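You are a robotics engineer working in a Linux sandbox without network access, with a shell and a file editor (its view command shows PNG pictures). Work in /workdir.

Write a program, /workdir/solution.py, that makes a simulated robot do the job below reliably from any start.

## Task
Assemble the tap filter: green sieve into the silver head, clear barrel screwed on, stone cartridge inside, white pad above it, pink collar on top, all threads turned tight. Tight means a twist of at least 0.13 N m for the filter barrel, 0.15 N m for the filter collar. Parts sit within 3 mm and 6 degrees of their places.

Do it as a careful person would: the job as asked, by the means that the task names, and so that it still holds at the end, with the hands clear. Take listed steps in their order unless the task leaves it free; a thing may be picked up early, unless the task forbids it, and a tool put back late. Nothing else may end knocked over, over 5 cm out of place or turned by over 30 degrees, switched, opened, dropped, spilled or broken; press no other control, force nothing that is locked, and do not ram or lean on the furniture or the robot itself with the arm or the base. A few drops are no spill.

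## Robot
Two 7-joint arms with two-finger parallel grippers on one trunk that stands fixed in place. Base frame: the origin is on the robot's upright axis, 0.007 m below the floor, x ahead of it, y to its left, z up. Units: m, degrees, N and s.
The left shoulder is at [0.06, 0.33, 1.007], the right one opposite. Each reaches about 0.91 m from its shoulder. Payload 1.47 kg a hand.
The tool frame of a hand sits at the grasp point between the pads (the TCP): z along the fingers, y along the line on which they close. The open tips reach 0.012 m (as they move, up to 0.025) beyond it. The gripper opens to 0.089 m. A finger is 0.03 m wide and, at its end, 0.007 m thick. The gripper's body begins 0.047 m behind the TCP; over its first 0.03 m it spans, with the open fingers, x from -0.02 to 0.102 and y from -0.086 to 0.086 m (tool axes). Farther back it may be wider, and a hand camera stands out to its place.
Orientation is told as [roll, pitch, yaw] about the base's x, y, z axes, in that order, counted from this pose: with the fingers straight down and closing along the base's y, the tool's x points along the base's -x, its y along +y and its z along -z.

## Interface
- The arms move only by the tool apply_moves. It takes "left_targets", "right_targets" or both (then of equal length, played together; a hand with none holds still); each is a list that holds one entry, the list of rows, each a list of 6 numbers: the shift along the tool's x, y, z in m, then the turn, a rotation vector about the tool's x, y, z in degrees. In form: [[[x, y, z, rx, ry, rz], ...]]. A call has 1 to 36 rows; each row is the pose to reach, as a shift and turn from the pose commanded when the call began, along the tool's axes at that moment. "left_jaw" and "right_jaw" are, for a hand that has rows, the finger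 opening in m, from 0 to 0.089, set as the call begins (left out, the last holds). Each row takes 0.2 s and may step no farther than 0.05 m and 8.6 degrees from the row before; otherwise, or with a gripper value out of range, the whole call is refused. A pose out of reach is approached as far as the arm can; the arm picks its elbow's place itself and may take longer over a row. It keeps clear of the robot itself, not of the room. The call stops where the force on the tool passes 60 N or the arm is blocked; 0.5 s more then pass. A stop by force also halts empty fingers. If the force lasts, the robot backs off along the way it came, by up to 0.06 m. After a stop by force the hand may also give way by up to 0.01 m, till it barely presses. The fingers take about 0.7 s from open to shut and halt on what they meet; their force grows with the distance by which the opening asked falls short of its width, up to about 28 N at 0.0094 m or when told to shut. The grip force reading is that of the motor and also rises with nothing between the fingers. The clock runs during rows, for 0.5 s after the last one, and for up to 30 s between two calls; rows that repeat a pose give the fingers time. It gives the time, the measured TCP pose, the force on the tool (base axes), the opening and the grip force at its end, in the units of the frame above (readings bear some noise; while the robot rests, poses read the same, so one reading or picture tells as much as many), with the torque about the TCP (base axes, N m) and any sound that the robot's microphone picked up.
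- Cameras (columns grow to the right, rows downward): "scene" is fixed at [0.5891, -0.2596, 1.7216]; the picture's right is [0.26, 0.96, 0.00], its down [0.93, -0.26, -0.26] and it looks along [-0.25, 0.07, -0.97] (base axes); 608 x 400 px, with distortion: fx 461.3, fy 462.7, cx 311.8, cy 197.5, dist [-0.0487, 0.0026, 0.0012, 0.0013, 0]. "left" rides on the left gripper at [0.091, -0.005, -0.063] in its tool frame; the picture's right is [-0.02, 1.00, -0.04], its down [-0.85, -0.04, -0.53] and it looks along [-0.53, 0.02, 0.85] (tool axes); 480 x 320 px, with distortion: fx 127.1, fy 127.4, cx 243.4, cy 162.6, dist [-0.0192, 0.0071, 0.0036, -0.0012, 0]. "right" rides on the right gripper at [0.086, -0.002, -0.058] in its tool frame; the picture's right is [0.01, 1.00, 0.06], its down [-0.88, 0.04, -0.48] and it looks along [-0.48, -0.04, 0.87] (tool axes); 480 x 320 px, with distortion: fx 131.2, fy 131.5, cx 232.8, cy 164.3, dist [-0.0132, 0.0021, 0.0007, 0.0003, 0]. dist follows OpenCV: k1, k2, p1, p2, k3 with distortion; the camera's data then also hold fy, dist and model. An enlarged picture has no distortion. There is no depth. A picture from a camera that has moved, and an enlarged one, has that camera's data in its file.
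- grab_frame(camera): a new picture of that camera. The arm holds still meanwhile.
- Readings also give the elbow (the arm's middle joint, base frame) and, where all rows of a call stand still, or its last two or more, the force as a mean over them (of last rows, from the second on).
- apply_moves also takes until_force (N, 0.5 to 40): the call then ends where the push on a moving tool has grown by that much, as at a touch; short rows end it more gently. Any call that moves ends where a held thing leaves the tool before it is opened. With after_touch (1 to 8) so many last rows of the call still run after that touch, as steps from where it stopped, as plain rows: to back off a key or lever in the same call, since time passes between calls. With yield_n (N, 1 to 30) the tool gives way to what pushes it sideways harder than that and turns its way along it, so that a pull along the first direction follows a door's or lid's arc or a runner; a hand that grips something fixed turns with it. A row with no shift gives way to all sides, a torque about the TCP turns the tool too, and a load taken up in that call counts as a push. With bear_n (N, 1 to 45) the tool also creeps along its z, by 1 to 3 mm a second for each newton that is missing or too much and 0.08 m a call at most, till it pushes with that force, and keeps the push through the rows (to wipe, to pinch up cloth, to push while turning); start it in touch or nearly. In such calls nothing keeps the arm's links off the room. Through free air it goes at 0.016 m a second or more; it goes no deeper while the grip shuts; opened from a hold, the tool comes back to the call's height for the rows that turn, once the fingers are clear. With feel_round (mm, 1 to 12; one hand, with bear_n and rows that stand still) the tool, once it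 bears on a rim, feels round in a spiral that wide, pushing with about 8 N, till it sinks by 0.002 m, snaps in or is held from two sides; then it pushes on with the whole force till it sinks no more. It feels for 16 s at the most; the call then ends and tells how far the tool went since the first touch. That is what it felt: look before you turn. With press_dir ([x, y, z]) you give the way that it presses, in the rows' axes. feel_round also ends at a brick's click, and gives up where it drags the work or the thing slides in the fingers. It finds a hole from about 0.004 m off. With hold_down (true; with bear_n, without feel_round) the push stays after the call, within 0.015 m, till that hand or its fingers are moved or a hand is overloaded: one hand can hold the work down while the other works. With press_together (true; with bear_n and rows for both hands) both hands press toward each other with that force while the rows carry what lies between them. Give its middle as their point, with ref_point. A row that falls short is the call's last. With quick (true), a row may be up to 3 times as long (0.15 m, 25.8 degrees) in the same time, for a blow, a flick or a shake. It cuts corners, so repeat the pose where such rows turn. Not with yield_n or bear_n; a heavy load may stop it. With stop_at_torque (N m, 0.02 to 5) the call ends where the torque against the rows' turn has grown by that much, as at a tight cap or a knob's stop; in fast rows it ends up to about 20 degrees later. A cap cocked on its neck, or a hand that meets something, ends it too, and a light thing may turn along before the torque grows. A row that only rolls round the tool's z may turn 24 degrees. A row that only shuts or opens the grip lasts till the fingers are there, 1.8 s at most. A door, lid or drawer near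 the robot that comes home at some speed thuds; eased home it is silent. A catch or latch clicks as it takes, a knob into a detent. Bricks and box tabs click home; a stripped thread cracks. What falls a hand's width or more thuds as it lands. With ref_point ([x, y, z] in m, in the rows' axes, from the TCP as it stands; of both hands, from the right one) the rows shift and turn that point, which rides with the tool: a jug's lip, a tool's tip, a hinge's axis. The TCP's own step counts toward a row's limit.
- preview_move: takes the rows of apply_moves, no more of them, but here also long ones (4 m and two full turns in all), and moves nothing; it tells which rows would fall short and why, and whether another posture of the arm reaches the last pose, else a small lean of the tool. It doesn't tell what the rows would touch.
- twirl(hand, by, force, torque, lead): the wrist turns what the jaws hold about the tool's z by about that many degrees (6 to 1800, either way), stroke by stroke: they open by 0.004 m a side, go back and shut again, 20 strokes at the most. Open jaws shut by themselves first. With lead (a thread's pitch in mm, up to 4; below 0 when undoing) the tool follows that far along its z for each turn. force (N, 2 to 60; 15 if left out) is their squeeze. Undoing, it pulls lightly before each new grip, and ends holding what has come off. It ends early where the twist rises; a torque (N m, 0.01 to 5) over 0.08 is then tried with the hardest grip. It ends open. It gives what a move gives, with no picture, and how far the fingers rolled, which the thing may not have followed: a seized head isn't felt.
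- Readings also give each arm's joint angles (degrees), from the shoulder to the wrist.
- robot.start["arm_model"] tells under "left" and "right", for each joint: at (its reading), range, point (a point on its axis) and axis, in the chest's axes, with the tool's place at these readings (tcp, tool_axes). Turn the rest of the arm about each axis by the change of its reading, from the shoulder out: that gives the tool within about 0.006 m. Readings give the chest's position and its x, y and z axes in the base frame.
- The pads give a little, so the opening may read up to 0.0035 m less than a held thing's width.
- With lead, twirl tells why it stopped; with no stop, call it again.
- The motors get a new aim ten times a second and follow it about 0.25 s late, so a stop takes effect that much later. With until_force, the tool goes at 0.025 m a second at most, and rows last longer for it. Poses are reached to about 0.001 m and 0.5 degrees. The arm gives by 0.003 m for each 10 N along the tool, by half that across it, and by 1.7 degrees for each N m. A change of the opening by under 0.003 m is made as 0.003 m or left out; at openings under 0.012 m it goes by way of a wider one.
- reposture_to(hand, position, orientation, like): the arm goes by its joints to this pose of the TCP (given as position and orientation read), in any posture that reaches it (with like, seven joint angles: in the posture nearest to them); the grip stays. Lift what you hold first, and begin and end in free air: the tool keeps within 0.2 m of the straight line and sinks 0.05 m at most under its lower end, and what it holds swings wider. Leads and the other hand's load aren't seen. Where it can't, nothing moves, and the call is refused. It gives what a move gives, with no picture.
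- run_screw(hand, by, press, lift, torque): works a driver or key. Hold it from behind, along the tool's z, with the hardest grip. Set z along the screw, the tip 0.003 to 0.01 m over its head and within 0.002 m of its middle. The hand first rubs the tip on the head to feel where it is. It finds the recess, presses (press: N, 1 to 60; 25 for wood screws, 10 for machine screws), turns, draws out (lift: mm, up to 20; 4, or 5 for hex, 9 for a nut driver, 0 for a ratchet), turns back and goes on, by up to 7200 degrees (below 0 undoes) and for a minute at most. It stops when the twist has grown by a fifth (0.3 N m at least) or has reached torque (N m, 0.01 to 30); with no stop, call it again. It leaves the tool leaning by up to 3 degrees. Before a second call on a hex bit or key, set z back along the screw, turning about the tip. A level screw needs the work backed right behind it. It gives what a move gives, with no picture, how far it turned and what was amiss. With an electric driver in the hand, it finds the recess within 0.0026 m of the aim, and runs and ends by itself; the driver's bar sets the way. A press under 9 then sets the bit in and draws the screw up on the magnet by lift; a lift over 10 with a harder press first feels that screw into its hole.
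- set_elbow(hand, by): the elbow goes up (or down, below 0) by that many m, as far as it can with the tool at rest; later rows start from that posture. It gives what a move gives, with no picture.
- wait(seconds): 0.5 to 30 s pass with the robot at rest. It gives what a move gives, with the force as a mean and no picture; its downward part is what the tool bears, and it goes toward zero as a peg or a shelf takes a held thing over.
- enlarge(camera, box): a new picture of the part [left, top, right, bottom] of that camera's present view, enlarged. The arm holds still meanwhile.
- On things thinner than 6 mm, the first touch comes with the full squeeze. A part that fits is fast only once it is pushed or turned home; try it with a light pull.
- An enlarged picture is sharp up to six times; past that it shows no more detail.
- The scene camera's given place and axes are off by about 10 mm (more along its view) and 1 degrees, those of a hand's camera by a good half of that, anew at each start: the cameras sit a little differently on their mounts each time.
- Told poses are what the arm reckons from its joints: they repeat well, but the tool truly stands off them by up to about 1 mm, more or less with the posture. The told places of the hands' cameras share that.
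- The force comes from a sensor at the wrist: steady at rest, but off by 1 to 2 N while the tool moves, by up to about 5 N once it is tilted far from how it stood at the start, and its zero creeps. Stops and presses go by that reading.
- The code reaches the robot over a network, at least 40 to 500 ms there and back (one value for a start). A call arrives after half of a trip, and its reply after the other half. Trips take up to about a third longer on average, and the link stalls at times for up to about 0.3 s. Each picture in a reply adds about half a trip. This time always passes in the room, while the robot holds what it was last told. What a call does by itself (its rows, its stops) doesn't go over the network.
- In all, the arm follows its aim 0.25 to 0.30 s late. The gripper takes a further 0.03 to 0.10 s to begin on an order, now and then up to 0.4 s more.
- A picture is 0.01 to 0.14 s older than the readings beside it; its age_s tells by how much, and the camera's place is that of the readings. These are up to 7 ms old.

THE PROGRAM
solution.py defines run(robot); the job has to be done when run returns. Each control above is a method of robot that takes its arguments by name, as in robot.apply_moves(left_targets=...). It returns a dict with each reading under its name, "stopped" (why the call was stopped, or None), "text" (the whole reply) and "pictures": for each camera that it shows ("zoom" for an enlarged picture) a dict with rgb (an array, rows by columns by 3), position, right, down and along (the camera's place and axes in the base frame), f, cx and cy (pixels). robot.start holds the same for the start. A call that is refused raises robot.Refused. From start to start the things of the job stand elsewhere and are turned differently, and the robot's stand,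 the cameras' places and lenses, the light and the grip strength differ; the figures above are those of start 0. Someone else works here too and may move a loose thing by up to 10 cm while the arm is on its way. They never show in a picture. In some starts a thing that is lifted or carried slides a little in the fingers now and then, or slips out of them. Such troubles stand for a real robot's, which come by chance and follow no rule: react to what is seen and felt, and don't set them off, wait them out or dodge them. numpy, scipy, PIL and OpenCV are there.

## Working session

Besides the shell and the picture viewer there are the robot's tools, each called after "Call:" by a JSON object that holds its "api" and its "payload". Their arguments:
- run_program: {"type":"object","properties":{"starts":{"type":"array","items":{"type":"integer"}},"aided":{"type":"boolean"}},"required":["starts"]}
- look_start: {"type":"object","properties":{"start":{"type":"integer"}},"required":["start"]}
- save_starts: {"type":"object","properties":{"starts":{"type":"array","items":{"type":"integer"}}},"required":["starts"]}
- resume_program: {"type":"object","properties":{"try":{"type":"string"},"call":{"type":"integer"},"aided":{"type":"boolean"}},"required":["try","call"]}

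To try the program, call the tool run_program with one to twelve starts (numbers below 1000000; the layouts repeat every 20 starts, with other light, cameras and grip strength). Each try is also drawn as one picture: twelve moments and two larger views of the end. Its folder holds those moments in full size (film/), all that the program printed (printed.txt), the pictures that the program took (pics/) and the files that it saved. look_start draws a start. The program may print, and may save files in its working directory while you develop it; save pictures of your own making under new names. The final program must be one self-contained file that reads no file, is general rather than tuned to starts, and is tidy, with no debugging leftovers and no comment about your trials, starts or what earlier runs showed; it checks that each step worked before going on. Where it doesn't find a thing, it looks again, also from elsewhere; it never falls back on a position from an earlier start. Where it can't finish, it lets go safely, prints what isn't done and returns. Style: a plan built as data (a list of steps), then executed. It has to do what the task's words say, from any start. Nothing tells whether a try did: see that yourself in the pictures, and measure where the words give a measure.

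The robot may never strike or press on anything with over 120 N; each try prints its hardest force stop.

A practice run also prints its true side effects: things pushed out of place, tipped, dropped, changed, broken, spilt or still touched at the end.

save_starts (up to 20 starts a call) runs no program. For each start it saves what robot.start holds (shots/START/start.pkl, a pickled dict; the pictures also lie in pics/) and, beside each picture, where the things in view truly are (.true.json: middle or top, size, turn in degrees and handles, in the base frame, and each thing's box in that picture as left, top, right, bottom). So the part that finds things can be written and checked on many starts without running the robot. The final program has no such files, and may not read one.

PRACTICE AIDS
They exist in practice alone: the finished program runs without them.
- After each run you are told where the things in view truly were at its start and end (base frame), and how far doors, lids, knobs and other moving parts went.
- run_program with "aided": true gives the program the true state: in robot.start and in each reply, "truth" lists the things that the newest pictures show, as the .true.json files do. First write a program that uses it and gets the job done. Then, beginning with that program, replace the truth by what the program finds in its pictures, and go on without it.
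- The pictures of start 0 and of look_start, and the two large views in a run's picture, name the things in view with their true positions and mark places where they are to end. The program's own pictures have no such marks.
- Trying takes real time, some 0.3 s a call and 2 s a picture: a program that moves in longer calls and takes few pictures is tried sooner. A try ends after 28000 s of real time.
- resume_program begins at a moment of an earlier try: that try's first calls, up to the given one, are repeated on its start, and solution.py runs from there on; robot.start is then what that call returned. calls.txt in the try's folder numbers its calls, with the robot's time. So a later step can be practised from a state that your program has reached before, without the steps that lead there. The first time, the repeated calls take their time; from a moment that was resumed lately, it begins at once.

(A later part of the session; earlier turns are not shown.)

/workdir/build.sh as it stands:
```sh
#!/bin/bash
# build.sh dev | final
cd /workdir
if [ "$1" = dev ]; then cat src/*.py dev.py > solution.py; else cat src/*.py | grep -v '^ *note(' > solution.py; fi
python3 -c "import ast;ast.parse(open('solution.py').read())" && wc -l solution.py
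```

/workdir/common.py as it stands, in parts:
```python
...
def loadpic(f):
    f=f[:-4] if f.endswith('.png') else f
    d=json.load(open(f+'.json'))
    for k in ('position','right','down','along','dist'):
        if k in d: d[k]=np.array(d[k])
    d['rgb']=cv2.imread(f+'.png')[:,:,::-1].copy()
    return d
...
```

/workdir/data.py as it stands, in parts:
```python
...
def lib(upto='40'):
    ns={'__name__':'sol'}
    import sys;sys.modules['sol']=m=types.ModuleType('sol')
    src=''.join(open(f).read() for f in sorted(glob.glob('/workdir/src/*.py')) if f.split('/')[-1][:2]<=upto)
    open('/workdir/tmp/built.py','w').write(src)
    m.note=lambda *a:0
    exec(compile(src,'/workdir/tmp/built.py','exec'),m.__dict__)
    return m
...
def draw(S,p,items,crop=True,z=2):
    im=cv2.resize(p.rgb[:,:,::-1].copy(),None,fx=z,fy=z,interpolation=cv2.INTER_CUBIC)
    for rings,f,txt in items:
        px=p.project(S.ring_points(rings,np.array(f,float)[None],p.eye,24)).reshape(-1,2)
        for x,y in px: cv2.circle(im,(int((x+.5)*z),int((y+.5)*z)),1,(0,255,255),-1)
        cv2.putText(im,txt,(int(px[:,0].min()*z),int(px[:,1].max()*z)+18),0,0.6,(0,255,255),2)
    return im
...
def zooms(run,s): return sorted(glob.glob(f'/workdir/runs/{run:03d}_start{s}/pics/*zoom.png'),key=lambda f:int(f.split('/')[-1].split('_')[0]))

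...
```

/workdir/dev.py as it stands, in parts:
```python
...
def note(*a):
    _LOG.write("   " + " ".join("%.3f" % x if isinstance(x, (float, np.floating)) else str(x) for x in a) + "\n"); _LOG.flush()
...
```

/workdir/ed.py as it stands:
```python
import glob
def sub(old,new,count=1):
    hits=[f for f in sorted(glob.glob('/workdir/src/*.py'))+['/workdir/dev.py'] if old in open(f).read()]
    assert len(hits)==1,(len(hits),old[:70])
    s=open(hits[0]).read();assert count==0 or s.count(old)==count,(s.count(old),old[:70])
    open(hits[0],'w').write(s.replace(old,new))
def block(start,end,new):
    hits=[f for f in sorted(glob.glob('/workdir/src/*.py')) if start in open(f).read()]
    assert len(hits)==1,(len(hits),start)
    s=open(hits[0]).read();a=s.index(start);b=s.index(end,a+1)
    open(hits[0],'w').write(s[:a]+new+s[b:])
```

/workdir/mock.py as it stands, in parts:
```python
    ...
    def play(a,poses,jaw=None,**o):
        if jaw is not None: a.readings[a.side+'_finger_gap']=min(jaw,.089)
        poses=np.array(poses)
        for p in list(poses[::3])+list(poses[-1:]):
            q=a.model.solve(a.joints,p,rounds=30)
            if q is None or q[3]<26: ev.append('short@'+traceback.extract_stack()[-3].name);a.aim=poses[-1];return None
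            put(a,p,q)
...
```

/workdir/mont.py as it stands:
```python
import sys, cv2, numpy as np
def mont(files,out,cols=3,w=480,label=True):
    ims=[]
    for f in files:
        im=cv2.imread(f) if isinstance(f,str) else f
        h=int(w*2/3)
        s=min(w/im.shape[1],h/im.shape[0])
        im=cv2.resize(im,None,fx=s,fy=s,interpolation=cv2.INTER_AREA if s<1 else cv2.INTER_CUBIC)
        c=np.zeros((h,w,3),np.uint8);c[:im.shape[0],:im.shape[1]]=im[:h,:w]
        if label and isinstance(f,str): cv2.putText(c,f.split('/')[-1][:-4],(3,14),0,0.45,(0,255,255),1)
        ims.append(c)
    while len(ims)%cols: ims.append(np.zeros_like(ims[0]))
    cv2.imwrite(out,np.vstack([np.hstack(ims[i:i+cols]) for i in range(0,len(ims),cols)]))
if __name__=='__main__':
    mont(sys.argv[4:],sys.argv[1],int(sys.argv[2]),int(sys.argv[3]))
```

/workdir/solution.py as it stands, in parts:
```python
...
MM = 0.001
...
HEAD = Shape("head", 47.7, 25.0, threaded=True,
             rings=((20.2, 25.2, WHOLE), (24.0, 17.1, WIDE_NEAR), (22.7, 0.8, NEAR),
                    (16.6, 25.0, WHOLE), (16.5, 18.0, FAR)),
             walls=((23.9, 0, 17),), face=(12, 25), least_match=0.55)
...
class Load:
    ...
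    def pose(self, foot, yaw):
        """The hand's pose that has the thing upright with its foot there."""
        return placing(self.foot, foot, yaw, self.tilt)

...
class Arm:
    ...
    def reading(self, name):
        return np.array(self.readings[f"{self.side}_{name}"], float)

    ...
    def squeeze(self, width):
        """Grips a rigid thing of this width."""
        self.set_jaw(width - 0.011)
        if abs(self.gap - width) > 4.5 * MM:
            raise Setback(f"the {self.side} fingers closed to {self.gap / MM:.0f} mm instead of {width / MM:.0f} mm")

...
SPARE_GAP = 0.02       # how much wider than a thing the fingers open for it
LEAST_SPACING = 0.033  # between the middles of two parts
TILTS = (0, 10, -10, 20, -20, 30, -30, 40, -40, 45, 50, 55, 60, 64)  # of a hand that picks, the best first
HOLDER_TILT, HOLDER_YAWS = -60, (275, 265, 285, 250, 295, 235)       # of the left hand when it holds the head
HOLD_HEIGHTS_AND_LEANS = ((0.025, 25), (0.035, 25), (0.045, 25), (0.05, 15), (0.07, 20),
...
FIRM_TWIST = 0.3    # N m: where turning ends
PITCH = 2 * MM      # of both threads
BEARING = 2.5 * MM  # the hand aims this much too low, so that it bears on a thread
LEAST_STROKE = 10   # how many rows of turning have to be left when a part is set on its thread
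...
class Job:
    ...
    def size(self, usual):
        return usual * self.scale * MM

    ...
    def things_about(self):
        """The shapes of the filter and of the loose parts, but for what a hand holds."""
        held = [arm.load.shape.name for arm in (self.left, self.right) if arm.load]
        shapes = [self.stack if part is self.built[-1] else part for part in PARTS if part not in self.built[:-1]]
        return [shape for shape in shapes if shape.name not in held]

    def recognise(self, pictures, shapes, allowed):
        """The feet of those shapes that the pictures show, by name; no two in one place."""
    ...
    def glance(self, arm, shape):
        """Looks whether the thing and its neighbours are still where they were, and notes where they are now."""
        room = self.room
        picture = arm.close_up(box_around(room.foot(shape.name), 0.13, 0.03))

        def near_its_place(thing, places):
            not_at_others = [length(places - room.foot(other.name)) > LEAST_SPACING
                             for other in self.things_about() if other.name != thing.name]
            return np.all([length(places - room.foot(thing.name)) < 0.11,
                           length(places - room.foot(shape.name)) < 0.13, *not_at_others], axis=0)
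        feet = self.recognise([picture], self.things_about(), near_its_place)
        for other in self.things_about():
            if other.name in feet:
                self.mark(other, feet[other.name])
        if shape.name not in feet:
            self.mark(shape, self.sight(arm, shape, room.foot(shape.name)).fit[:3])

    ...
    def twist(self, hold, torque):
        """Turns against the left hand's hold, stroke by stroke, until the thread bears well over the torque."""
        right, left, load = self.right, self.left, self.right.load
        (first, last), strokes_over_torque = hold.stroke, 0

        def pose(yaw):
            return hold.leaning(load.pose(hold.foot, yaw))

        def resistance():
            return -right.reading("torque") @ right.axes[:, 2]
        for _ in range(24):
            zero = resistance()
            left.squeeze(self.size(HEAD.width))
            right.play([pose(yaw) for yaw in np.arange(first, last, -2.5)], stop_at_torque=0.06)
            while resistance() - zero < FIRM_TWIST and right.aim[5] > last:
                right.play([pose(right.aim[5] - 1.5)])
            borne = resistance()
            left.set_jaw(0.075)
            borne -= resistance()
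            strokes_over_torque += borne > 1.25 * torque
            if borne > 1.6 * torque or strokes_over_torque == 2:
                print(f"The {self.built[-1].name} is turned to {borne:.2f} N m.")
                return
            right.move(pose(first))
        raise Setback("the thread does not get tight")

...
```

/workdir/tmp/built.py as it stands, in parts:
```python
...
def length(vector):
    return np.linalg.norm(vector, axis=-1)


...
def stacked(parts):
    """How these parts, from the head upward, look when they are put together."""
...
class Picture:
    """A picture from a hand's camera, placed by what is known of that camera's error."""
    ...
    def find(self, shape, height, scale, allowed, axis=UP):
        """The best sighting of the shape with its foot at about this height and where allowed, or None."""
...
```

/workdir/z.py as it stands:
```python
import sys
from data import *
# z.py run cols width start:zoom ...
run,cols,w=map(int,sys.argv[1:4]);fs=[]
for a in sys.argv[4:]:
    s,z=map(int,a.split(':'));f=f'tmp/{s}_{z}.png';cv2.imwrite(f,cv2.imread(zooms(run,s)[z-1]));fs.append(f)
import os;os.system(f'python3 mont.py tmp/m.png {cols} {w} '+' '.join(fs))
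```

```bash
cd /workdir && awk '$4=="enlarge"{z++; printf "z%d@%s ", z,$1}' runs/051_start140/calls.txt; echo; for d in runs/044_start*; do echo -n "${d##*start}: "; grep -h "^   twist\|^   released\|^   held" $d/log.txt | awk '$1=="held"{printf "| h "} $1=="twist"{printf "%d:%.2f ",$2,$3} $1=="released"{printf "R%.2f ",$2}'; echo; done; ls runs/051_start140/film
```

```text
z1@15 z2@16 z3@17 z4@26 z5@27 z6@28 z7@30 z8@31 z9@32 z10@37 z11@39 z12@41 z13@43 z14@45 z15@47 z16@49 z17@51 z18@53 z19@55 z20@56 z21@57 z22@59 z23@60 z24@61 z25@63 z26@64 z27@65 z28@81 z29@84 z30@92 z31@95 z32@103 z33@105 z34@108 z35@112 z36@113 z37@123 z38@128 z39@130 z40@133 z41@137 z42@138 z43@205 z44@207 z45@210 z46@236 z47@280 z48@282 z49@284 z50@287 z51@291 z52@292 z53@302 z54@308 z55@310 z56@314 z57@320 z58@330 z59@335 z60@338 z61@342 z62@343 z63@380 z64@382 z65@385 z66@410 z67@464 
102: | h 7:0.05 8:0.07 10:0.07 11:0.08 13:0.03 14:0.08 16:0.10 17:0.10 19:0.11 20:0.10 22:0.12 23:0.12 25:0.18 26:0.15 28:0.13 29:0.16 31:0.45 R0.45 | h 5:0.09 7:0.09 8:0.09 10:0.11 11:0.12 13:0.12 14:0.10 16:0.15 17:0.15 19:0.15 20:0.14 22:0.15 23:0.15 25:0.49 R0.49 
103: | h 1:0.59 R0.60 | h 2:0.12 4:0.13 5:0.13 7:0.15 8:0.14 10:0.17 11:0.16 13:0.17 14:0.16 16:0.56 R0.56 
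104: | h 2:0.10 4:0.09 5:0.10 7:0.11 8:0.15 10:0.15 11:0.16 13:0.18 14:0.15 16:0.20 17:0.21 19:0.23 20:0.23 22:0.23 23:0.23 25:0.47 R0.47 | h 4:0.08 5:0.06 7:0.09 8:0.10 10:0.13 11:0.12 13:0.14 14:0.15 16:0.16 17:0.18 19:0.17 20:0.20 22:0.21 23:0.21 25:0.20 26:0.20 28:0.36 R0.35 
105: 
106: | h 2:0.09 3:0.08 5:0.10 6:0.10 8:0.09 9:0.10 11:0.11 12:0.50 R0.49 | h 5:0.06 6:0.09 8:0.10 9:0.10 11:0.12 12:0.12 14:0.11 15:0.15 17:0.16 18:0.17 20:0.15 21:0.18 23:0.17 24:0.17 26:0.31 R0.31 
107: | h 5:0.09 7:0.09 8:0.11 10:0.09 11:0.12 13:0.14 14:0.15 16:0.16 17:0.17 19:0.17 20:0.19 22:0.19 23:0.17 25:0.18 26:0.23 28:0.39 R0.40 | h 5:0.07 6:0.06 8:0.06 9:0.09 11:0.11 12:0.09 14:0.11 15:0.10 17:0.13 18:0.12 20:0.12 21:0.26 23:0.50 R0.51 
108: | h 1:0.14 3:0.30 R0.30 | h 3:0.07 5:0.08 6:0.09 8:0.10 9:0.10 11:0.10 12:0.11 14:0.13 15:0.16 17:0.16 18:0.17 20:0.16 21:0.17 23:0.18 24:0.17 26:0.18 27:0.38 R0.39 
113: | h 3:0.09 4:0.10 6:0.12 7:0.13 9:0.15 10:0.16 12:0.18 13:0.19 15:0.19 16:0.22 18:0.22 19:0.24 21:0.25 22:0.24 24:0.24 25:0.26 27:0.50 R0.48 | h 62:0.07 63:0.08 65:0.10 66:0.11 68:0.12 69:0.11 71:0.15 R0.14 | h 1:0.15 3:0.16 4:0.18 6:0.19 7:0.19 9:0.21 10:0.21 12:0.21 13:0.21 15:0.33 R0.32 
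116: | h 1:0.55 R0.55 | h 2:0.08 3:0.10 5:0.10 6:0.13 8:0.14 9:0.14 11:0.18 12:0.18 14:0.21 15:0.21 17:0.23 18:0.25 20:0.25 21:0.26 23:0.28 24:0.26 26:0.27 27:0.65 R0.65 
118: | h 2:0.12 3:0.10 5:0.11 6:0.09 8:0.36 R0.35 | h 2:0.09 3:0.09 5:0.11 6:0.12 8:0.14 9:0.13 11:0.16 12:0.17 14:0.17 15:0.20 17:0.19 18:0.21 20:0.21 21:0.20 23:0.21 24:0.79 R0.78 
119: | h 2:0.08 4:0.10 5:0.12 7:0.12 8:0.12 10:0.15 11:0.15 13:0.15 14:0.17 16:0.18 17:0.15 19:0.17 20:0.37 R0.37 | h 6:0.09 8:0.11 9:0.10 11:0.11 12:0.13 14:0.13 15:0.14 17:0.15 18:0.15 20:0.17 21:0.18 23:0.18 24:0.17 26:0.17 27:0.40 R0.41 
120: | h 1:0.14 3:0.15 4:0.14 6:0.18 7:0.18 9:0.18 10:0.21 12:0.22 13:0.24 15:0.23 16:0.23 18:0.22 19:0.31 R0.31 | h 3:0.10 5:0.10 6:0.12 8:0.14 9:0.15 11:0.16 12:0.16 14:0.18 15:0.19 17:0.19 18:0.22 20:0.21 21:0.20 23:0.08 24:0.06 26:0.22 27:0.24 29:0.23 30:0.23 32:0.24 33:0.36 R0.36 
00_0s.png
01_23s.png
02_62s.png
03_88s.png
04_115s.png
05_172s.png
06_214s.png
07_324s.png
08_402s.png
09_496s.png
10_688s.png
11_738s.png
```

```bash
cd /workdir && awk '$4=="enlarge"{z++; printf "z%d@%s:%s ", z,$1,$2}' runs/051_start133/calls.txt; echo; python3 z.py 51 4 320 140:37 140:47 140:58 140:66
```

```text
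z1@9:17.8 z2@10:18.2 z3@11:18.7 z4@13:20.1 z5@14:20.5 z6@15:20.9 z7@20:40.7 z8@22:43.2 z9@24:47.5 z10@46:76.9 z11@47:77.3 z12@48:77.7 z13@50:79.4 z14@51:79.8 z15@52:80.2 z16@54:86.6 z17@56:89.3 z18@58:93.6 z19@60:96.3 z20@62:99.2 z21@64:101.2 z22@66:104.1 z23@68:106.8 z24@70:109.2 z25@72:112.7 z26@73:113.2 z27@74:113.6 z28@76:115.2 z29@77:115.6 z30@78:116.0 z31@80:123.0 z32@82:125.0 z33@85:130.6 z34@93:145.4 z35@103:164.5 z36@106:170.1 z37@110:176.0 z38@111:176.5 z39@121:192.1 z40@126:202.0 z41@128:203.8 z42@131:209.4 z43@135:216.2 z44@136:216.8 z45@223:446.2 z46@225:448.2 z47@228:454.0 z48@235:469.1 z49@258:510.4 z50@260:515.0 z51@263:520.4 z52@271:534.5 z53@273:536.5 z54@276:542.0 z55@280:549.8 z56@281:550.2 z57@291:568.5 z58@296:580.7 z59@308:607.1 z60@310:609.1 z61@313:614.7 z62@319:623.2 z63@329:636.6 z64@334:649.5 z65@337:655.2 z66@345:670.6 z67@348:676.1 z68@361:692.3 z69@369:708.4 z70@370:708.8 z71@371:709.2 z72@373:710.9 z73@374:711.3 z74@375:711.7 z75@377:717.1 z76@380:722.5 z77@384:732.5 z78@385:733.0 z79@452:938.5 z80@454:940.4 z81@457:945.9 z82@462:957.4 z83@487:1000.8 
```

View /workdir/tmp/m.png

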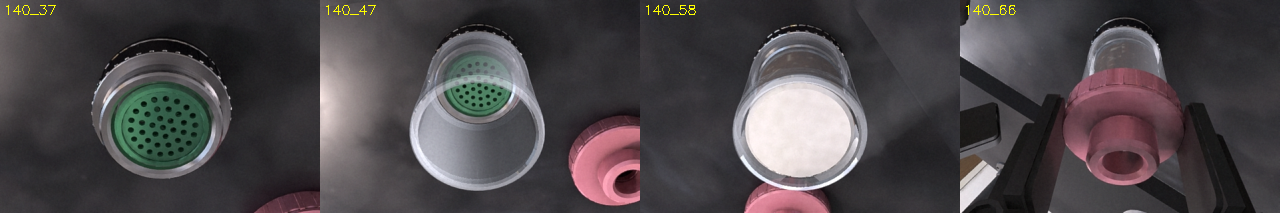

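```bash
cd /workdir && python3 z.py 51 4 320 133:63 133:64 133:66 133:67 133:68 133:69 133:77 133:78
```

```text
(no output)
```

View /workdir/tmp/m.png

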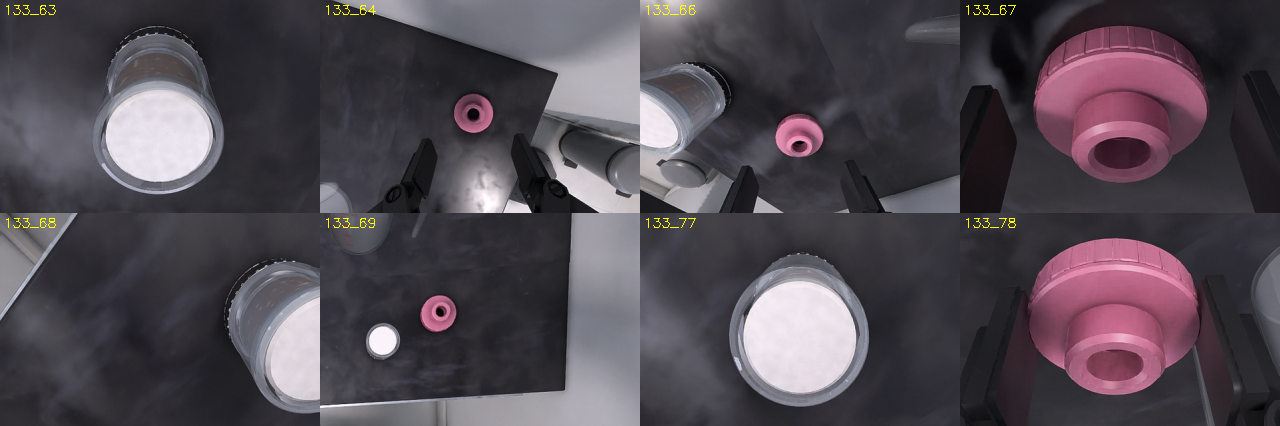

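```bash
cd /workdir && cat > y7.py <<'E'
from data import *
S=lib('50');np.set_printoptions(precision=3,suppress=True)
shape=S.stacked([S.HEAD,S.SIEVE,S.BARREL,S.CARTRIDGE,S.PAD])
arm=types.SimpleNamespace(camera_error=np.zeros(6),calibrated=True)
ims=[]
for z in (63,64,66,68,69,77):
    p=S.Picture(arm,loadpic(zooms(51,133)[z-1]))
    g=p.find(shape,0.748,1.03,lambda q:S.length(q-[.58,-.112,.748])<.11)
    print(z,g and (g.fit,g.score))
    if g and z in(66,68): ims.append(draw(S,p,[(shape.rings,g.fit,'')],z=1))
cv2.imwrite('tmp/m.png',np.hstack(ims))
E
python3 y7.py
```

```text
63 (array([ 0.579, -0.118,  0.748,  1.041,  0.   ,  0.   ]), np.float64(1.08660275623703))
64 None
66 (array([ 0.535, -0.163,  0.748,  0.906,  0.   ,  0.   ]), np.float64(0.6194964050222094))
68 None
69 (array([ 0.574, -0.107,  0.748,  1.023,  0.   ,  0.   ]), np.float64(1.2399698542468855))
77 (array([ 0.582, -0.118,  0.748,  1.046,  0.   ,  0.   ]), np.float64(1.2233557525389958))[ WARN:0@0.802] global loadsave.cpp:1063 imwrite_ Unsupported depth image for selected encoder is fallbacked to CV_8U.
```

View /workdir/tmp/m.png

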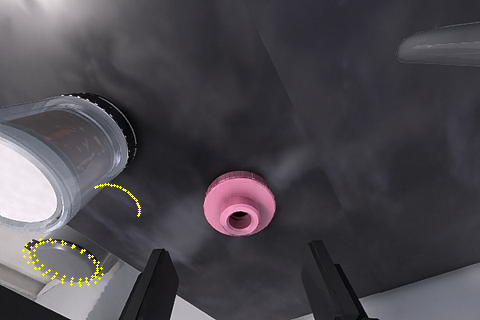

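```bash
cd /workdir && sed -i 's/^    zs=zooms(r,s);last=/    zs=zooms(r,s)\n    if not zs: return []\n    last=/' y8.py && timeout 550 python3 y8.py; for d in runs/04[149]_start* runs/051_start*; do n=$(ls $d/pics 2>/dev/null | grep -c zoom.png); [ $n = 0 ] && echo "no zooms: $d"; done
```

```text
54
head [0.67 0.62 0.61 0.48 0.45 0.43 0.42 0.41]
s+bar [0.73 0.53 0.51 0.48 0.47 0.46 0.46 0.45]
s+car [0. 0. 0. 0. 0. 0. 0. 0.]
s+pad [0.67 0.56 0.51 0.5  0.46 0.45 0.45 0.44]
barrel [0.61 0.58 0.58 0.56 0.56 0.53 0.53 0.52]
pad [1.8  1.76 1.71 0.56 0.55 0.55 0.52 0.52]
TRUE stack [0.86 0.86 0.67 0.67 0.65 0.64 0.63 0.59 0.54 0.51 0.4  0.   0.   0.   0.   0.   0.   0.   0.   0.   0.   0.  ]
no zooms: runs/041_start99
```

```bash
cd /workdir && python3 - <<'E'
from ed import *
sub('''        feet = self.recognise([picture], self.things_about(), near_its_place)
        for other in self.things_about():
''','''        things = [thing if thing.name == shape.name else replace(thing, least_match=max(thing.least_match, SURE_MATCH))
                  for thing in self.things_about()]
        feet = self.recognise([picture], things, near_its_place)
        for other in things:
''')
sub('''LEAST_SPACING = 0.033  # between the middles of two parts
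''','''LEAST_SPACING = 0.033  # between the middles of two parts
SURE_MATCH = 0.85      # a thing at the side of a view has to match this well to be noted in a new place
''')
sub("right.play([pose(right.aim[5] - 1.5)])","right.play([pose(right.aim[5] - 1)])")
E
./build.sh dev >/dev/null && timeout 500 python3 mock.py 0 20 | tail -3; ./build.sh final && awk 'length > 120' solution.py && cp solution.py tmp/final_052.py
```

```text
failed 0 of 20
1578 solution.py
```

Call:
{"api": "run_program", "payload": {"starts": [144,145,146,147,148,149,150,151,152,153,154,155]}}

```text
start 144: the program ran to its end; ended at 606 s after 317 calls; force stops 0; side effects: none; picture: runs/052_start144/film.png
truly, at the start (base frame, m): filter head middle [0.598, -0.181, 0.752], turned 126.0 degrees; filter sieve middle [0.451, -0.128, 0.75], turned 116.0 degrees; stone cartridge middle [0.547, -0.289, 0.756], turned -3.0 degrees; filter pad middle [0.473, -0.325, 0.745], turned -117.0 degrees; filter barrel middle [0.617, 0.001, 0.766], turned -74.0 degrees; filter collar middle [0.49, -0.491, 0.752], turned -160.0 degrees; kitchen scale tare button middle [0.633, 0.2, 0.759], slid to -0.0 (shut 0.0, open 0.002); dial middle [0.743, -0.042, 0.788], turned to 0.0 degrees (shut 0.0, open 355.0); kitchen timer middle [0.743, -0.042, 0.757], turned -117.0 degrees; kitchen scale middle [0.734, 0.185, 0.749], turned -131.0 degrees
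truly, at the end (base frame, m): filter head middle [0.599, -0.18, 0.752], turned -153.0 degrees; filter sieve middle [0.6, -0.181, 0.754], turned -161.0 degrees; stone cartridge middle [0.599, -0.181, 0.78], turned 24.0 degrees; filter pad middle [0.599, -0.181, 0.801], turned -81.0 degrees; filter barrel middle [0.599, -0.18, 0.782], turned -143.0 degrees; filter collar middle [0.599, -0.18, 0.811], turned 109.0 degrees
truly, parts that move: kitchen scale tare button slides from 0 (shut) to 2 (open) mm: -0 at the start, -0 to -0 on the way, -0 at the end; dial turns from 0 (shut) to 355 (open) degrees: 0 at the start, 0 to 0 on the way, 0 at the end; rice cooker heat dial turns from 210 (shut) to 0 (open) degrees: 210 at the start, 210 to 210 on the way, 210 at the end; food cupboard door turns from 0 (shut) to 88 (open) degrees: 0 at the start, 0 to 0 on the way, 0 at the end; top drawer slides from 0 (shut) to 380 (open) mm: 0 at the start, 0 to 0 on the way, 0 at the end; middle drawer slides from 0 (shut) to 380 (open) mm: 54.6 at the start, 54.6 to 54.6 on the way, 54.6 at the end
The barrel is turned to 0.76 N m.
The collar is turned to 0.32 N m.
The tap filter is assembled.

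start 145: the program ran to its end; ended at 563 s after 320 calls; force stops 0; side effects: none; picture: runs/052_start145/film.png
truly, at the start (base frame, m): filter head middle [0.646, -0.099, 0.766], turned 168.0 degrees; filter sieve middle [0.625, -0.034, 0.764], turned 95.0 degrees; stone cartridge middle [0.705, -0.282, 0.77], turned 20.0 degrees; filter pad middle [0.63, -0.272, 0.759], turned -33.0 degrees; filter barrel middle [0.789, -0.102, 0.781], turned -43.0 degrees; filter collar middle [0.609, -0.457, 0.767], turned 23.0 degrees
truly, at the end (base frame, m): filter head middle [0.647, -0.1, 0.766], turned -34.0 degrees; filter sieve middle [0.647, -0.101, 0.768], turned -101.0 degrees; stone cartridge middle [0.647, -0.102, 0.795], turned -148.0 degrees; filter pad middle [0.647, -0.102, 0.817], turned 165.0 degrees; filter barrel middle [0.647, -0.1, 0.797], turned 49.0 degrees; filter collar middle [0.647, -0.1, 0.828], turned -176.0 degrees
truly, parts that move: dial turns from 0 (shut) to 355 (open) degrees: 0 at the start, 0 to 0 on the way, 0 at the end; kitchen scale tare button slides from 0 (shut) to 2 (open) mm: -0 at the start, -0 to -0 on the way, -0 at the end; rice cooker heat dial turns from 210 (shut) to 0 (open) degrees: 210 at the start, 210 to 210 on the way, 210 at the end; food cupboard door turns from 0 (shut) to 88 (open) degrees: 0 at the start, 0 to 0 on the way, 0 at the end; top drawer slides from 0 (shut) to 380 (open) mm: 75.2 at the start, 75.2 to 75.2 on the way, 75.2 at the end; middle drawer slides from 0 (shut) to 380 (open) mm: 75.7 at the start, 75.7 to 75.7 on the way, 75.7 at the end
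The barrel is turned to 0.50 N m.
The collar is turned to 0.35 N m.
The tap filter is assembled.

start 146: the program ran to its end; ended at 663 s after 364 calls; force stops 0; side effects: none; picture: runs/052_start146/film.png
truly, at the start (base frame, m): filter head middle [0.644, 0.165, 0.753], turned -54.0 degrees; filter sieve middle [0.46, 0.121, 0.751], turned -179.0 degrees; stone cartridge middle [0.536, 0.029, 0.757], turned -126.0 degrees; filter pad middle [0.526, -0.113, 0.746], turned 86.0 degrees; filter barrel middle [0.513, 0.128, 0.767], turned 155.0 degrees; filter collar middle [0.663, -0.05, 0.754], turned 60.0 degrees; kitchen scale tare button middle [0.59, 0.341, 0.76], slid to -0.0 (shut 0.0, open 0.002); measuring jug middle [0.8, -0.074, 0.813], turned -87.0 degrees; kitchen scale middle [0.69, 0.365, 0.75], turned -109.0 degrees
truly, at the end (base frame, m): filter head middle [0.611, 0.074, 0.753], turned 100.0 degrees; filter sieve middle [0.611, 0.073, 0.755], turned -56.0 degrees; stone cartridge middle [0.611, 0.073, 0.781], turned 123.0 degrees; filter pad middle [0.611, 0.073, 0.803], turned -22.0 degrees; filter barrel middle [0.611, 0.074, 0.784], turned 177.0 degrees; filter collar middle [0.611, 0.074, 0.814], turned 134.0 degrees
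truly, parts that move: kitchen scale tare button slides from 0 (shut) to 2 (open) mm: -0 at the start, -0 to -0 on the way, -0 at the end; dial turns from 0 (shut) to 355 (open) degrees: 0 at the start, 0 to 0 on the way, 0 at the end; food cupboard door turns from 0 (shut) to 88 (open) degrees: 0 at the start, 0 to 0 on the way, 0 at the end; rice cooker heat dial turns from 210 (shut) to 0 (open) degrees: 210 at the start, 210 to 210 on the way, 210 at the end; top drawer slides from 0 (shut) to 380 (open) mm: 26.7 at the start, 26.7 to 26.7 on the way, 26.7 at the end
Setback while trying to calibrate the right camera: the cartridge is not to be seen where it should be
The barrel is turned to 0.39 N m.
The collar is turned to 0.40 N m.
The tap filter is assembled.

start 147: the program ran to its end; ended at 605 s after 383 calls; force stops 0; side effects: none; picture: runs/052_start147/film.png
truly, at the start (base frame, m): filter head middle [0.558, 0.04, 0.757], turned 33.0 degrees; filter sieve middle [0.478, 0.073, 0.755], turned -144.0 degrees; stone cartridge middle [0.534, -0.178, 0.761], turned 41.0 degrees; filter pad middle [0.526, -0.048, 0.751], turned 107.0 degrees; filter barrel middle [0.437, -0.183, 0.77], turned 112.0 degrees; filter collar middle [0.657, -0.294, 0.758], turned 36.0 degrees; kitchen scale tare button middle [0.582, 0.181, 0.765], slid to -0.0 (shut 0.0, open 0.002); dial middle [0.71, 0.041, 0.794], turned to 0.0 degrees (shut 0.0, open 355.0); kitchen scale middle [0.617, 0.276, 0.755], turned -53.0 degrees; kitchen timer middle [0.71, 0.041, 0.764], turned -51.0 degrees; measuring jug middle [0.743, -0.108, 0.819], turned -68.0 degrees; top drawer middle [0.498, 0.269, 0.616], slid to 0.0 (shut 0.0, open 0.38)
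truly, at the end (base frame, m): filter head middle [0.616, 0.037, 0.757], turned -155.0 degrees; filter sieve middle [0.615, 0.037, 0.759], turned 29.0 degrees; stone cartridge middle [0.616, 0.036, 0.783], turned -160.0 degrees; filter pad middle [0.616, 0.036, 0.803], turned -91.0 degrees; filter barrel middle [0.616, 0.037, 0.785], turned 38.0 degrees; filter collar middle [0.616, 0.037, 0.813], turned -19.0 degrees
truly, parts that move: kitchen scale tare button slides from 0 (shut) to 2 (open) mm: -0 at the start, -0 to -0 on the way, -0 at the end; dial turns from 0 (shut) to 355 (open) degrees: 0 at the start, 0 to 0 on the way, 0 at the end; top drawer slides from 0 (shut) to 380 (open) mm: 0 at the start, 0 to 0 on the way, 0 at the end; food cupboard door turns from 0 (shut) to 88 (open) degrees: 0 at the start, 0 to 0 on the way, 0 at the end; rice cooker heat dial turns from 210 (shut) to 0 (open) degrees: 210 at the start, 210 to 210 on the way, 210 at the end
The barrel is turned to 0.36 N m.
The collar is turned to 0.46 N m.
The tap filter is assembled.

start 148: the program ran to its end; ended at 609 s after 429 calls; force stops 0; side effects: none; picture: runs/052_start148/film.png
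truly, at the start (base frame, m): filter head middle [0.571, -0.359, 0.762], turned 16.0 degrees; filter sieve middle [0.448, -0.271, 0.76], turned -113.0 degrees; stone cartridge middle [0.588, -0.264, 0.766], turned -120.0 degrees; filter pad middle [0.415, -0.517, 0.755], turned -150.0 degrees; filter barrel middle [0.489, -0.196, 0.777], turned -37.0 degrees; filter collar middle [0.567, -0.533, 0.763], turned -68.0 degrees; kitchen scale tare button middle [0.678, -0.041, 0.768], slid to -0.0 (shut 0.0, open 0.002); kitchen scale middle [0.766, 0.01, 0.758], turned -92.0 degrees; dial middle [0.773, -0.187, 0.797], turned to 0.0 degrees (shut 0.0, open 355.0); top drawer middle [0.622, 0.032, 0.619], slid to 0.0344 (shut 0.0, open 0.38)
truly, at the end (base frame, m): filter head middle [0.573, -0.359, 0.762], turned 134.0 degrees; filter sieve middle [0.574, -0.359, 0.764], turned 8.0 degrees; stone cartridge middle [0.574, -0.36, 0.792], turned -68.0 degrees; filter pad middle [0.574, -0.36, 0.815], turned -115.0 degrees; filter barrel middle [0.573, -0.359, 0.795], turned -83.0 degrees; filter collar middle [0.573, -0.359, 0.826], turned -137.0 degrees
truly, parts that move: kitchen scale tare button slides from 0 (shut) to 2 (open) mm: -0 at the start, -0 to -0 on the way, -0 at the end; dial turns from 0 (shut) to 355 (open) degrees: 0 at the start, 0 to 0 on the way, 0 at the end; top drawer slides from 0 (shut) to 380 (open) mm: 34.4 at the start, 34.4 to 34.4 on the way, 34.4 at the end; food cupboard door turns from 0 (shut) to 88 (open) degrees: 0 at the start, 0 to 0 on the way, 0 at the end; rice cooker heat dial turns from 210 (shut) to 0 (open) degrees: 210 at the start, 210 to 210 on the way, 210 at the end
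The barrel is turned to 0.37 N m.
The collar is turned to 0.53 N m.
The tap filter is assembled.

start 149: the program ran to its end; ended at 742 s after 354 calls; force stops 0; side effects: none; picture: runs/052_start149/film.png
truly, at the start (base frame, m): filter head middle [0.464, -0.389, 0.771], turned 101.0 degrees; filter sieve middle [0.549, -0.152, 0.769], turned 3.0 degrees; stone cartridge middle [0.493, 0.01, 0.775], turned -131.0 degrees; filter pad middle [0.731, -0.436, 0.764], turned 70.0 degrees; filter barrel middle [0.624, -0.057, 0.786], turned -178.0 degrees; filter collar middle [0.466, -0.071, 0.772], turned -52.0 degrees; kitchen scale tare button middle [0.648, 0.124, 0.778], slid to -0.0 (shut 0.0, open 0.002); dial middle [0.69, 0.002, 0.806], turned to 0.0 degrees (shut 0.0, open 355.0); kitchen timer middle [0.69, 0.002, 0.776], turned -75.0 degrees; kitchen scale middle [0.686, 0.218, 0.768], turned -55.0 degrees; top drawer middle [0.563, 0.233, 0.628], slid to 0.0 (shut 0.0, open 0.38); measuring jug middle [0.8, -0.171, 0.831], turned -106.0 degrees
truly, at the end (base frame, m): filter head middle [0.502, -0.24, 0.771], turned -108.0 degrees; filter sieve middle [0.501, -0.241, 0.773], turned 143.0 degrees; stone cartridge middle [0.501, -0.241, 0.801], turned -107.0 degrees; filter pad middle [0.501, -0.241, 0.823], turned 60.0 degrees; filter barrel middle [0.502, -0.24, 0.803], turned 92.0 degrees; filter collar middle [0.502, -0.24, 0.834], turned 72.0 degrees
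truly, parts that move: kitchen scale tare button slides from 0 (shut) to 2 (open) mm: -0 at the start, -0 to -0 on the way, -0 at the end; dial turns from 0 (shut) to 355 (open) degrees: 0 at the start, 0 to 0 on the way, 0 at the end; top drawer slides from 0 (shut) to 380 (open) mm: 0 at the start, 0 to 0 on the way, 0 at the end; food cupboard door turns from 0 (shut) to 88 (open) degrees: 0 at the start, 0 to 0 on the way, 0 at the end; rice cooker heat dial turns from 210 (shut) to 0 (open) degrees: 210 at the start, 210 to 210 on the way, 210 at the end; middle drawer slides from 0 (shut) to 380 (open) mm: 0 at the start, 0 to 0 on the way, 0 at the end
Setback while trying to put the sieve into the head: the sieve is not to be seen where it should be
The barrel is turned to 0.37 N m.
The collar is turned to 0.46 N m.
The tap filter is assembled.

start 150: the program ran to its end; ended at 617 s after 337 calls; force stops 0; side effects: none; picture: runs/052_start150/film.png
truly, at the start (base frame, m): filter head middle [0.503, -0.077, 0.768], turned 68.0 degrees; filter sieve middle [0.475, -0.338, 0.766], turned -8.0 degrees; stone cartridge middle [0.472, -0.216, 0.772], turned -42.0 degrees; filter pad middle [0.335, -0.409, 0.761], turned 69.0 degrees; filter barrel middle [0.427, -0.037, 0.782], turned -16.0 degrees; filter collar middle [0.543, -0.258, 0.768], turned -50.0 degrees; kitchen scale tare button middle [0.594, 0.066, 0.775], slid to -0.0 (shut 0.0, open 0.002); measuring jug middle [0.662, -0.283, 0.828], turned -145.0 degrees; kitchen scale middle [0.66, 0.144, 0.765], turned -73.0 degrees; dial middle [0.704, -0.122, 0.803], turned to 0.0 degrees (shut 0.0, open 355.0); kitchen timer middle [0.704, -0.122, 0.773], turned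 -122.0 degrees; rice cooker heat dial middle [0.764, -0.392, 0.807], turned to 210.0 degrees (shut 210.0, open 0.0); top drawer middle [0.529, 0.148, 0.625], slid to 0.0 (shut 0.0, open 0.38)
truly, at the end (base frame, m): filter head middle [0.503, -0.078, 0.768], turned 16.0 degrees; filter sieve middle [0.502, -0.078, 0.769], turned -7.0 degrees; stone cartridge middle [0.503, -0.079, 0.796], turned 99.0 degrees; filter pad middle [0.502, -0.079, 0.817], turned -138.0 degrees; filter barrel middle [0.503, -0.078, 0.798], turned 21.0 degrees; filter collar middle [0.503, -0.078, 0.827], turned 104.0 degrees; measuring jug middle [0.662, -0.283, 0.828], turned -145.0 degrees
truly, parts that move: kitchen scale tare button slides from 0 (shut) to 2 (open) mm: -0 at the start, -0 to -0 on the way, -0 at the end; dial turns from 0 (shut) to 355 (open) degrees: 0 at the start, 0 to 0 on the way, 0 at the end; rice cooker heat dial turns from 210 (shut) to 0 (open) degrees: 210 at the start, 210 to 210 on the way, 210 at the end; top drawer slides from 0 (shut) to 380 (open) mm: 0 at the start, 0 to 0 on the way, 0 at the end; food cupboard door turns from 0 (shut) to 88 (open) degrees: 0 at the start, 0 to 0 on the way, 0 at the end; middle drawer slides from 0 (shut) to 380 (open) mm: 32.9 at the start, 32.9 to 32.9 on the way, 32.9 at the end
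The barrel is turned to 0.37 N m.
The collar is turned to 0.44 N m.
The tap filter is assembled.

start 151: the program ran to its end; ended at 675 s after 434 calls; force stops 0; side effects: none; picture: runs/052_start151/film.png
truly, at the start (base frame, m): filter head middle [0.472, -0.371, 0.762], turned -142.0 degrees; filter sieve middle [0.384, -0.263, 0.76], turned -112.0 degrees; stone cartridge middle [0.503, -0.502, 0.766], turned 117.0 degrees; filter pad middle [0.559, -0.386, 0.755], turned 109.0 degrees; filter barrel middle [0.496, -0.214, 0.777], turned -146.0 degrees; filter collar middle [0.553, -0.291, 0.762], turned -36.0 degrees; kitchen scale tare button middle [0.63, -0.088, 0.768], slid to -0.0 (shut 0.0, open 0.002); dial middle [0.649, -0.224, 0.797], turned to 0.0 degrees (shut 0.0, open 355.0); measuring jug middle [0.69, -0.347, 0.821], turned -129.0 degrees
truly, at the end (base frame, m): filter head middle [0.473, -0.371, 0.762], turned 14.0 degrees; filter sieve middle [0.473, -0.372, 0.764], turned 41.0 degrees; stone cartridge middle [0.473, -0.372, 0.792], turned -60.0 degrees; filter pad middle [0.473, -0.372, 0.815], turned -47.0 degrees; filter barrel middle [0.473, -0.371, 0.794], turned -22.0 degrees; filter collar middle [0.473, -0.371, 0.826], turned 86.0 degrees; dial middle [0.649, -0.224, 0.797], turned to 0.0 degrees (shut 0.0, open 355.0); measuring jug middle [0.69, -0.347, 0.821], turned -129.0 degrees; kitchen timer middle [0.649, -0.224, 0.766], turned -127.0 degrees
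truly, parts that move: kitchen scale tare button slides from 0 (shut) to 2 (open) mm: -0 at the start, -0 to -0 on the way, -0 at the end; dial turns from 0 (shut) to 355 (open) degrees: 0 at the start, 0 to 0 on the way, 0 at the end; rice cooker heat dial turns from 210 (shut) to 0 (open) degrees: 210 at the start, 210 to 210 on the way, 210 at the end; food cupboard door turns from 0 (shut) to 88 (open) degrees: 0 at the start, 0 to 0 on the way, 0 at the end; top drawer slides from 0 (shut) to 380 (open) mm: 0 at the start, 0 to 0 on the way, 0 at the end; middle drawer slides from 0 (shut) to 380 (open) mm: 0 at the start, 0 to 0 on the way, 0 at the end
Setback while trying to put the sieve into the head: the sieve is not to be seen where it should be
The barrel is turned to 0.58 N m.
The collar is turned to 0.37 N m.
The tap filter is assembled.

start 152: the program ran to its end; ended at 651 s after 334 calls; force stops 0; side effects: none; picture: runs/052_start152/film.png
truly, at the start (base frame, m): filter head middle [0.574, -0.226, 0.759], turned 112.0 degrees; filter sieve middle [0.407, -0.504, 0.756], turned 52.0 degrees; stone cartridge middle [0.561, -0.349, 0.763], turned 154.0 degrees; filter pad middle [0.492, -0.544, 0.752], turned -24.0 degrees; filter barrel middle [0.444, -0.424, 0.773], turned -114.0 degrees; filter collar middle [0.469, -0.347, 0.759], turned -129.0 degrees; kitchen scale tare button middle [0.708, -0.133, 0.766], slid to -0.0 (shut 0.0, open 0.002); dial middle [0.749, -0.265, 0.794], turned to 0.0 degrees (shut 0.0, open 355.0); kitchen scale middle [0.777, -0.057, 0.756], turned -75.0 degrees; top drawer middle [0.583, -0.001, 0.616], slid to 0.0648 (shut 0.0, open 0.38); measuring jug middle [0.684, -0.476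, 0.819], turned -129.0 degrees; kitchen timer middle [0.749, -0.265, 0.764], turned -152.0 degrees
truly, at the end (base frame, m): filter head middle [0.576, -0.225, 0.759], turned 12.0 degrees; filter sieve middle [0.575, -0.226, 0.76], turned -48.0 degrees; stone cartridge middle [0.576, -0.226, 0.786], turned 102.0 degrees; filter pad middle [0.576, -0.226, 0.808], turned -85.0 degrees; filter barrel middle [0.576, -0.225, 0.789], turned 79.0 degrees; filter collar middle [0.576, -0.225, 0.818], turned 143.0 degrees
truly, parts that move: kitchen scale tare button slides from 0 (shut) to 2 (open) mm: -0 at the start, -0 to -0 on the way, -0 at the end; dial turns from 0 (shut) to 355 (open) degrees: 0 at the start, 0 to 0 on the way, 0 at the end; top drawer slides from 0 (shut) to 380 (open) mm: 64.8 at the start, 64.8 to 64.8 on the way, 64.8 at the end; food cupboard door turns from 0 (shut) to 88 (open) degrees: 0 at the start, 0 to 0 on the way, 0 at the end; rice cooker heat dial turns from 210 (shut) to 0 (open) degrees: 210 at the start, 210 to 210 on the way, 210 at the end
The barrel is turned to 0.56 N m.
The collar is turned to 0.47 N m.
The tap filter is assembled.

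start 153: the program ran to its end; ended at 719 s after 435 calls; force stops 0; side effects: none; picture: runs/052_start153/film.png
truly, at the start (base frame, m): filter head middle [0.626, -0.178, 0.761], turned -54.0 degrees; filter sieve middle [0.668, -0.041, 0.759], turned -113.0 degrees; stone cartridge middle [0.669, 0.114, 0.765], turned 105.0 degrees; filter pad middle [0.823, -0.303, 0.754], turned 64.0 degrees; filter barrel middle [0.549, -0.017, 0.776], turned 89.0 degrees; filter collar middle [0.615, -0.332, 0.761], turned -121.0 degrees; kitchen scale tare button middle [0.649, 0.241, 0.767], slid to -0.0 (shut 0.0, open 0.002); kitchen scale middle [0.745, 0.277, 0.757], turned -102.0 degrees; measuring jug middle [0.772, -0.072, 0.82], turned -106.0 degrees
truly, at the end (base frame, m): filter head middle [0.58, -0.112, 0.761], turned 5.0 degrees; filter sieve middle [0.58, -0.113, 0.763], turned -31.0 degrees; stone cartridge middle [0.58, -0.113, 0.791], turned 103.0 degrees; filter pad middle [0.58, -0.112, 0.814], turned 55.0 degrees; filter barrel middle [0.58, -0.112, 0.793], turned -25.0 degrees; filter collar middle [0.58, -0.112, 0.825], turned -149.0 degrees
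truly, parts that move: kitchen scale tare button slides from 0 (shut) to 2 (open) mm: -0 at the start, -0 to -0 on the way, -0 at the end; dial turns from 0 (shut) to 355 (open) degrees: 0 at the start, 0 to 0 on the way, 0 at the end; top drawer slides from 0 (shut) to 380 (open) mm: 0 at the start, 0 to 0 on the way, 0 at the end; middle drawer slides from 0 (shut) to 380 (open) mm: 41.7 at the start, 41.7 to 41.7 on the way, 41.7 at the end; food cupboard door turns from 0 (shut) to 88 (open) degrees: 0 at the start, 0 to 0 on the way, 0 at the end; rice cooker heat dial turns from 210 (shut) to 0 (open) degrees: 210 at the start, 210 to 210 on the way, 210 at the end
The barrel is turned to 0.51 N m.
Setback while trying to screw the collar on: the collar has slid in the fingers
The collar is turned to 0.32 N m.
The tap filter is assembled.

start 154: the program ran to its end; ended at 669 s after 417 calls; force stops 0; side effects: none; picture: runs/052_start154/film.png
truly, at the start (base frame, m): filter head middle [0.532, -0.293, 0.756], turned 167.0 degrees; filter sieve middle [0.609, -0.104, 0.754], turned 154.0 degrees; stone cartridge middle [0.47, -0.112, 0.76], turned -125.0 degrees; filter pad middle [0.464, -0.431, 0.749], turned 69.0 degrees; filter barrel middle [0.504, 0.009, 0.771], turned 133.0 degrees; filter collar middle [0.639, -0.258, 0.757], turned 141.0 degrees; dial middle [0.682, 0.021, 0.792], turned to 0.0 degrees (shut 0.0, open 355.0); kitchen timer middle [0.682, 0.021, 0.761], turned -126.0 degrees; kitchen scale middle [0.734, 0.199, 0.753], turned -101.0 degrees; measuring jug middle [0.753, -0.208, 0.816], turned -95.0 degrees
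truly, at the end (base frame, m): filter head middle [0.529, -0.289, 0.756], turned -100.0 degrees; filter sieve middle [0.529, -0.29, 0.758], turned -115.0 degrees; stone cartridge middle [0.529, -0.29, 0.785], turned -76.0 degrees; filter pad middle [0.529, -0.29, 0.807], turned 104.0 degrees; filter barrel middle [0.529, -0.289, 0.788], turned 155.0 degrees; filter collar middle [0.529, -0.289, 0.818], turned -88.0 degrees
truly, parts that move: dial turns from 0 (shut) to 355 (open) degrees: 0 at the start, 0 to 0 on the way, 0 at the end; kitchen scale tare button slides from 0 (shut) to 2 (open) mm: -0 at the start, -0 to -0 on the way, -0 at the end; rice cooker heat dial turns from 210 (shut) to 0 (open) degrees: 210 at the start, 210 to 210 on the way, 210 at the end; food cupboard door turns from 0 (shut) to 88 (open) degrees: 0 at the start, 0 to 0 on the way, 0 at the end; top drawer slides from 0 (shut) to 380 (open) mm: 0 at the start, 0 to 0 on the way, 0 at the end; middle drawer slides from 0 (shut) to 380 (open) mm: 0 at the start, 0 to 0 on the way, 0 at the end
The barrel is turned to 0.33 N m.
The collar is turned to 0.39 N m.
The tap filter is assembled.

start 155: the program ran to its end; ended at 813 s after 505 calls; force stops 0; side effects: none; picture: runs/052_start155/film.png
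truly, at the start (base frame, m): filter head middle [0.547, -0.367, 0.76], turned 152.0 degrees; filter sieve middle [0.551, 0.013, 0.758], turned -112.0 degrees; stone cartridge middle [0.562, -0.222, 0.764], turned -36.0 degrees; filter pad middle [0.635, -0.238, 0.753], turned -73.0 degrees; filter barrel middle [0.452, -0.377, 0.773], turned -11.0 degrees; filter collar middle [0.539, -0.144, 0.76], turned -146.0 degrees; kitchen scale tare button middle [0.646, 0.095, 0.767], slid to -0.0 (shut 0.0, open 0.002)
truly, at the end (base frame, m): filter head middle [0.505, -0.289, 0.76], turned -84.0 degrees; filter sieve middle [0.506, -0.29, 0.762], turned 5.0 degrees; stone cartridge middle [0.505, -0.29, 0.787], turned 134.0 degrees; filter pad middle [0.505, -0.29, 0.807], turned 121.0 degrees; filter barrel middle [0.505, -0.289, 0.789], turned -160.0 degrees; filter collar middle [0.505, -0.289, 0.818], turned 95.0 degrees
truly, parts that move: kitchen scale tare button slides from 0 (shut) to 2 (open) mm: -0 at the start, -0 to -0 on the way, -0 at the end; dial turns from 0 (shut) to 355 (open) degrees: 0 at the start, 0 to 0 on the way, 0 at the end; top drawer slides from 0 (shut) to 380 (open) mm: 0 at the start, 0 to 0 on the way, 0 at the end; rice cooker heat dial turns from 210 (shut) to 0 (open) degrees: 210 at the start, 210 to 210 on the way, 210 at the end; middle drawer slides from 0 (shut) to 380 (open) mm: 0 at the start, 0 to 0 on the way, 0 at the end; food cupboard door turns from 0 (shut) to 88 (open) degrees: 0 at the start, 0 to 0 on the way, 0 at the end
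The barrel is turned to 0.43 N m.
The collar is turned to 0.34 N m.
The tap filter is assembled.
```

```bash
cd /workdir && python3 - <<'E'
from ed import *
block('''        for _ in range(24):
            zero = resistance()''','''            borne = resistance()
''','''
        def turn_until_firm(zero):
            """Goes degree by degree; only a thread that has proved slack is run on until it begins to bind."""
            for degrees in range(round(first - last)):
                if resistance() - zero > FIRM_TWIST or right.aim[5] <= last:
                    return
                if degrees == 3 and resistance() - zero < SLACK_TWIST:
                    right.play([pose(yaw) for yaw in np.arange(right.aim[5], last, -2.5)], stop_at_torque=0.06)
                right.play([pose(right.aim[5] - 1)])
                note("twist", first - right.aim[5], resistance() - zero)

        for _ in range(24):
            unheld = resistance()
            left.squeeze(self.size(HEAD.width))
            note("held", unheld, right.reading("force"), right.reading("torque"), left.gap)
            turn_until_firm(unheld)
''')
sub('''PITCH = 2 * MM      # of both threads
''','''SLACK_TWIST = 0.04  # N m: below this, a thread still runs freely
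PITCH = 2 * MM      # of both threads
''')
E
./build.sh final && awk 'length > 120' solution.py && cp solution.py tmp/final_053.py && sed -n '/def twist/,/def inspect/p' solution.py
```

```text
1587 solution.py
    def twist(self, hold, torque):
        """Turns against the left hand's hold, stroke by stroke, until the thread bears well over the torque."""
        right, left, load = self.right, self.left, self.right.load
        (first, last), strokes_over_torque = hold.stroke, 0

        def pose(yaw):
            return hold.leaning(load.pose(hold.foot, yaw))

        def resistance():
            return -right.reading("torque") @ right.axes[:, 2]

        def turn_until_firm(zero):
            """Goes degree by degree; only a thread that has proved slack is run on until it begins to bind."""
            for degrees in range(round(first - last)):
                if resistance() - zero > FIRM_TWIST or right.aim[5] <= last:
                    return
                if degrees == 3 and resistance() - zero < SLACK_TWIST:
                    right.play([pose(yaw) for yaw in np.arange(right.aim[5], last, -2.5)], stop_at_torque=0.06)
                right.play([pose(right.aim[5] - 1)])

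        for _ in range(24):
            unheld = resistance()
            left.squeeze(self.size(HEAD.width))
            turn_until_firm(unheld)
            borne = resistance()
            left.set_jaw(0.075)
            borne -= resistance()
            strokes_over_torque += borne > 1.25 * torque
            if borne > 1.6 * torque or strokes_over_torque == 2:
                print(f"The {self.built[-1].name} is turned to {borne:.2f} N m.")
                return
            right.move(pose(first))
        raise Setback("the thread does not get tight")

    def inspect(self):
```

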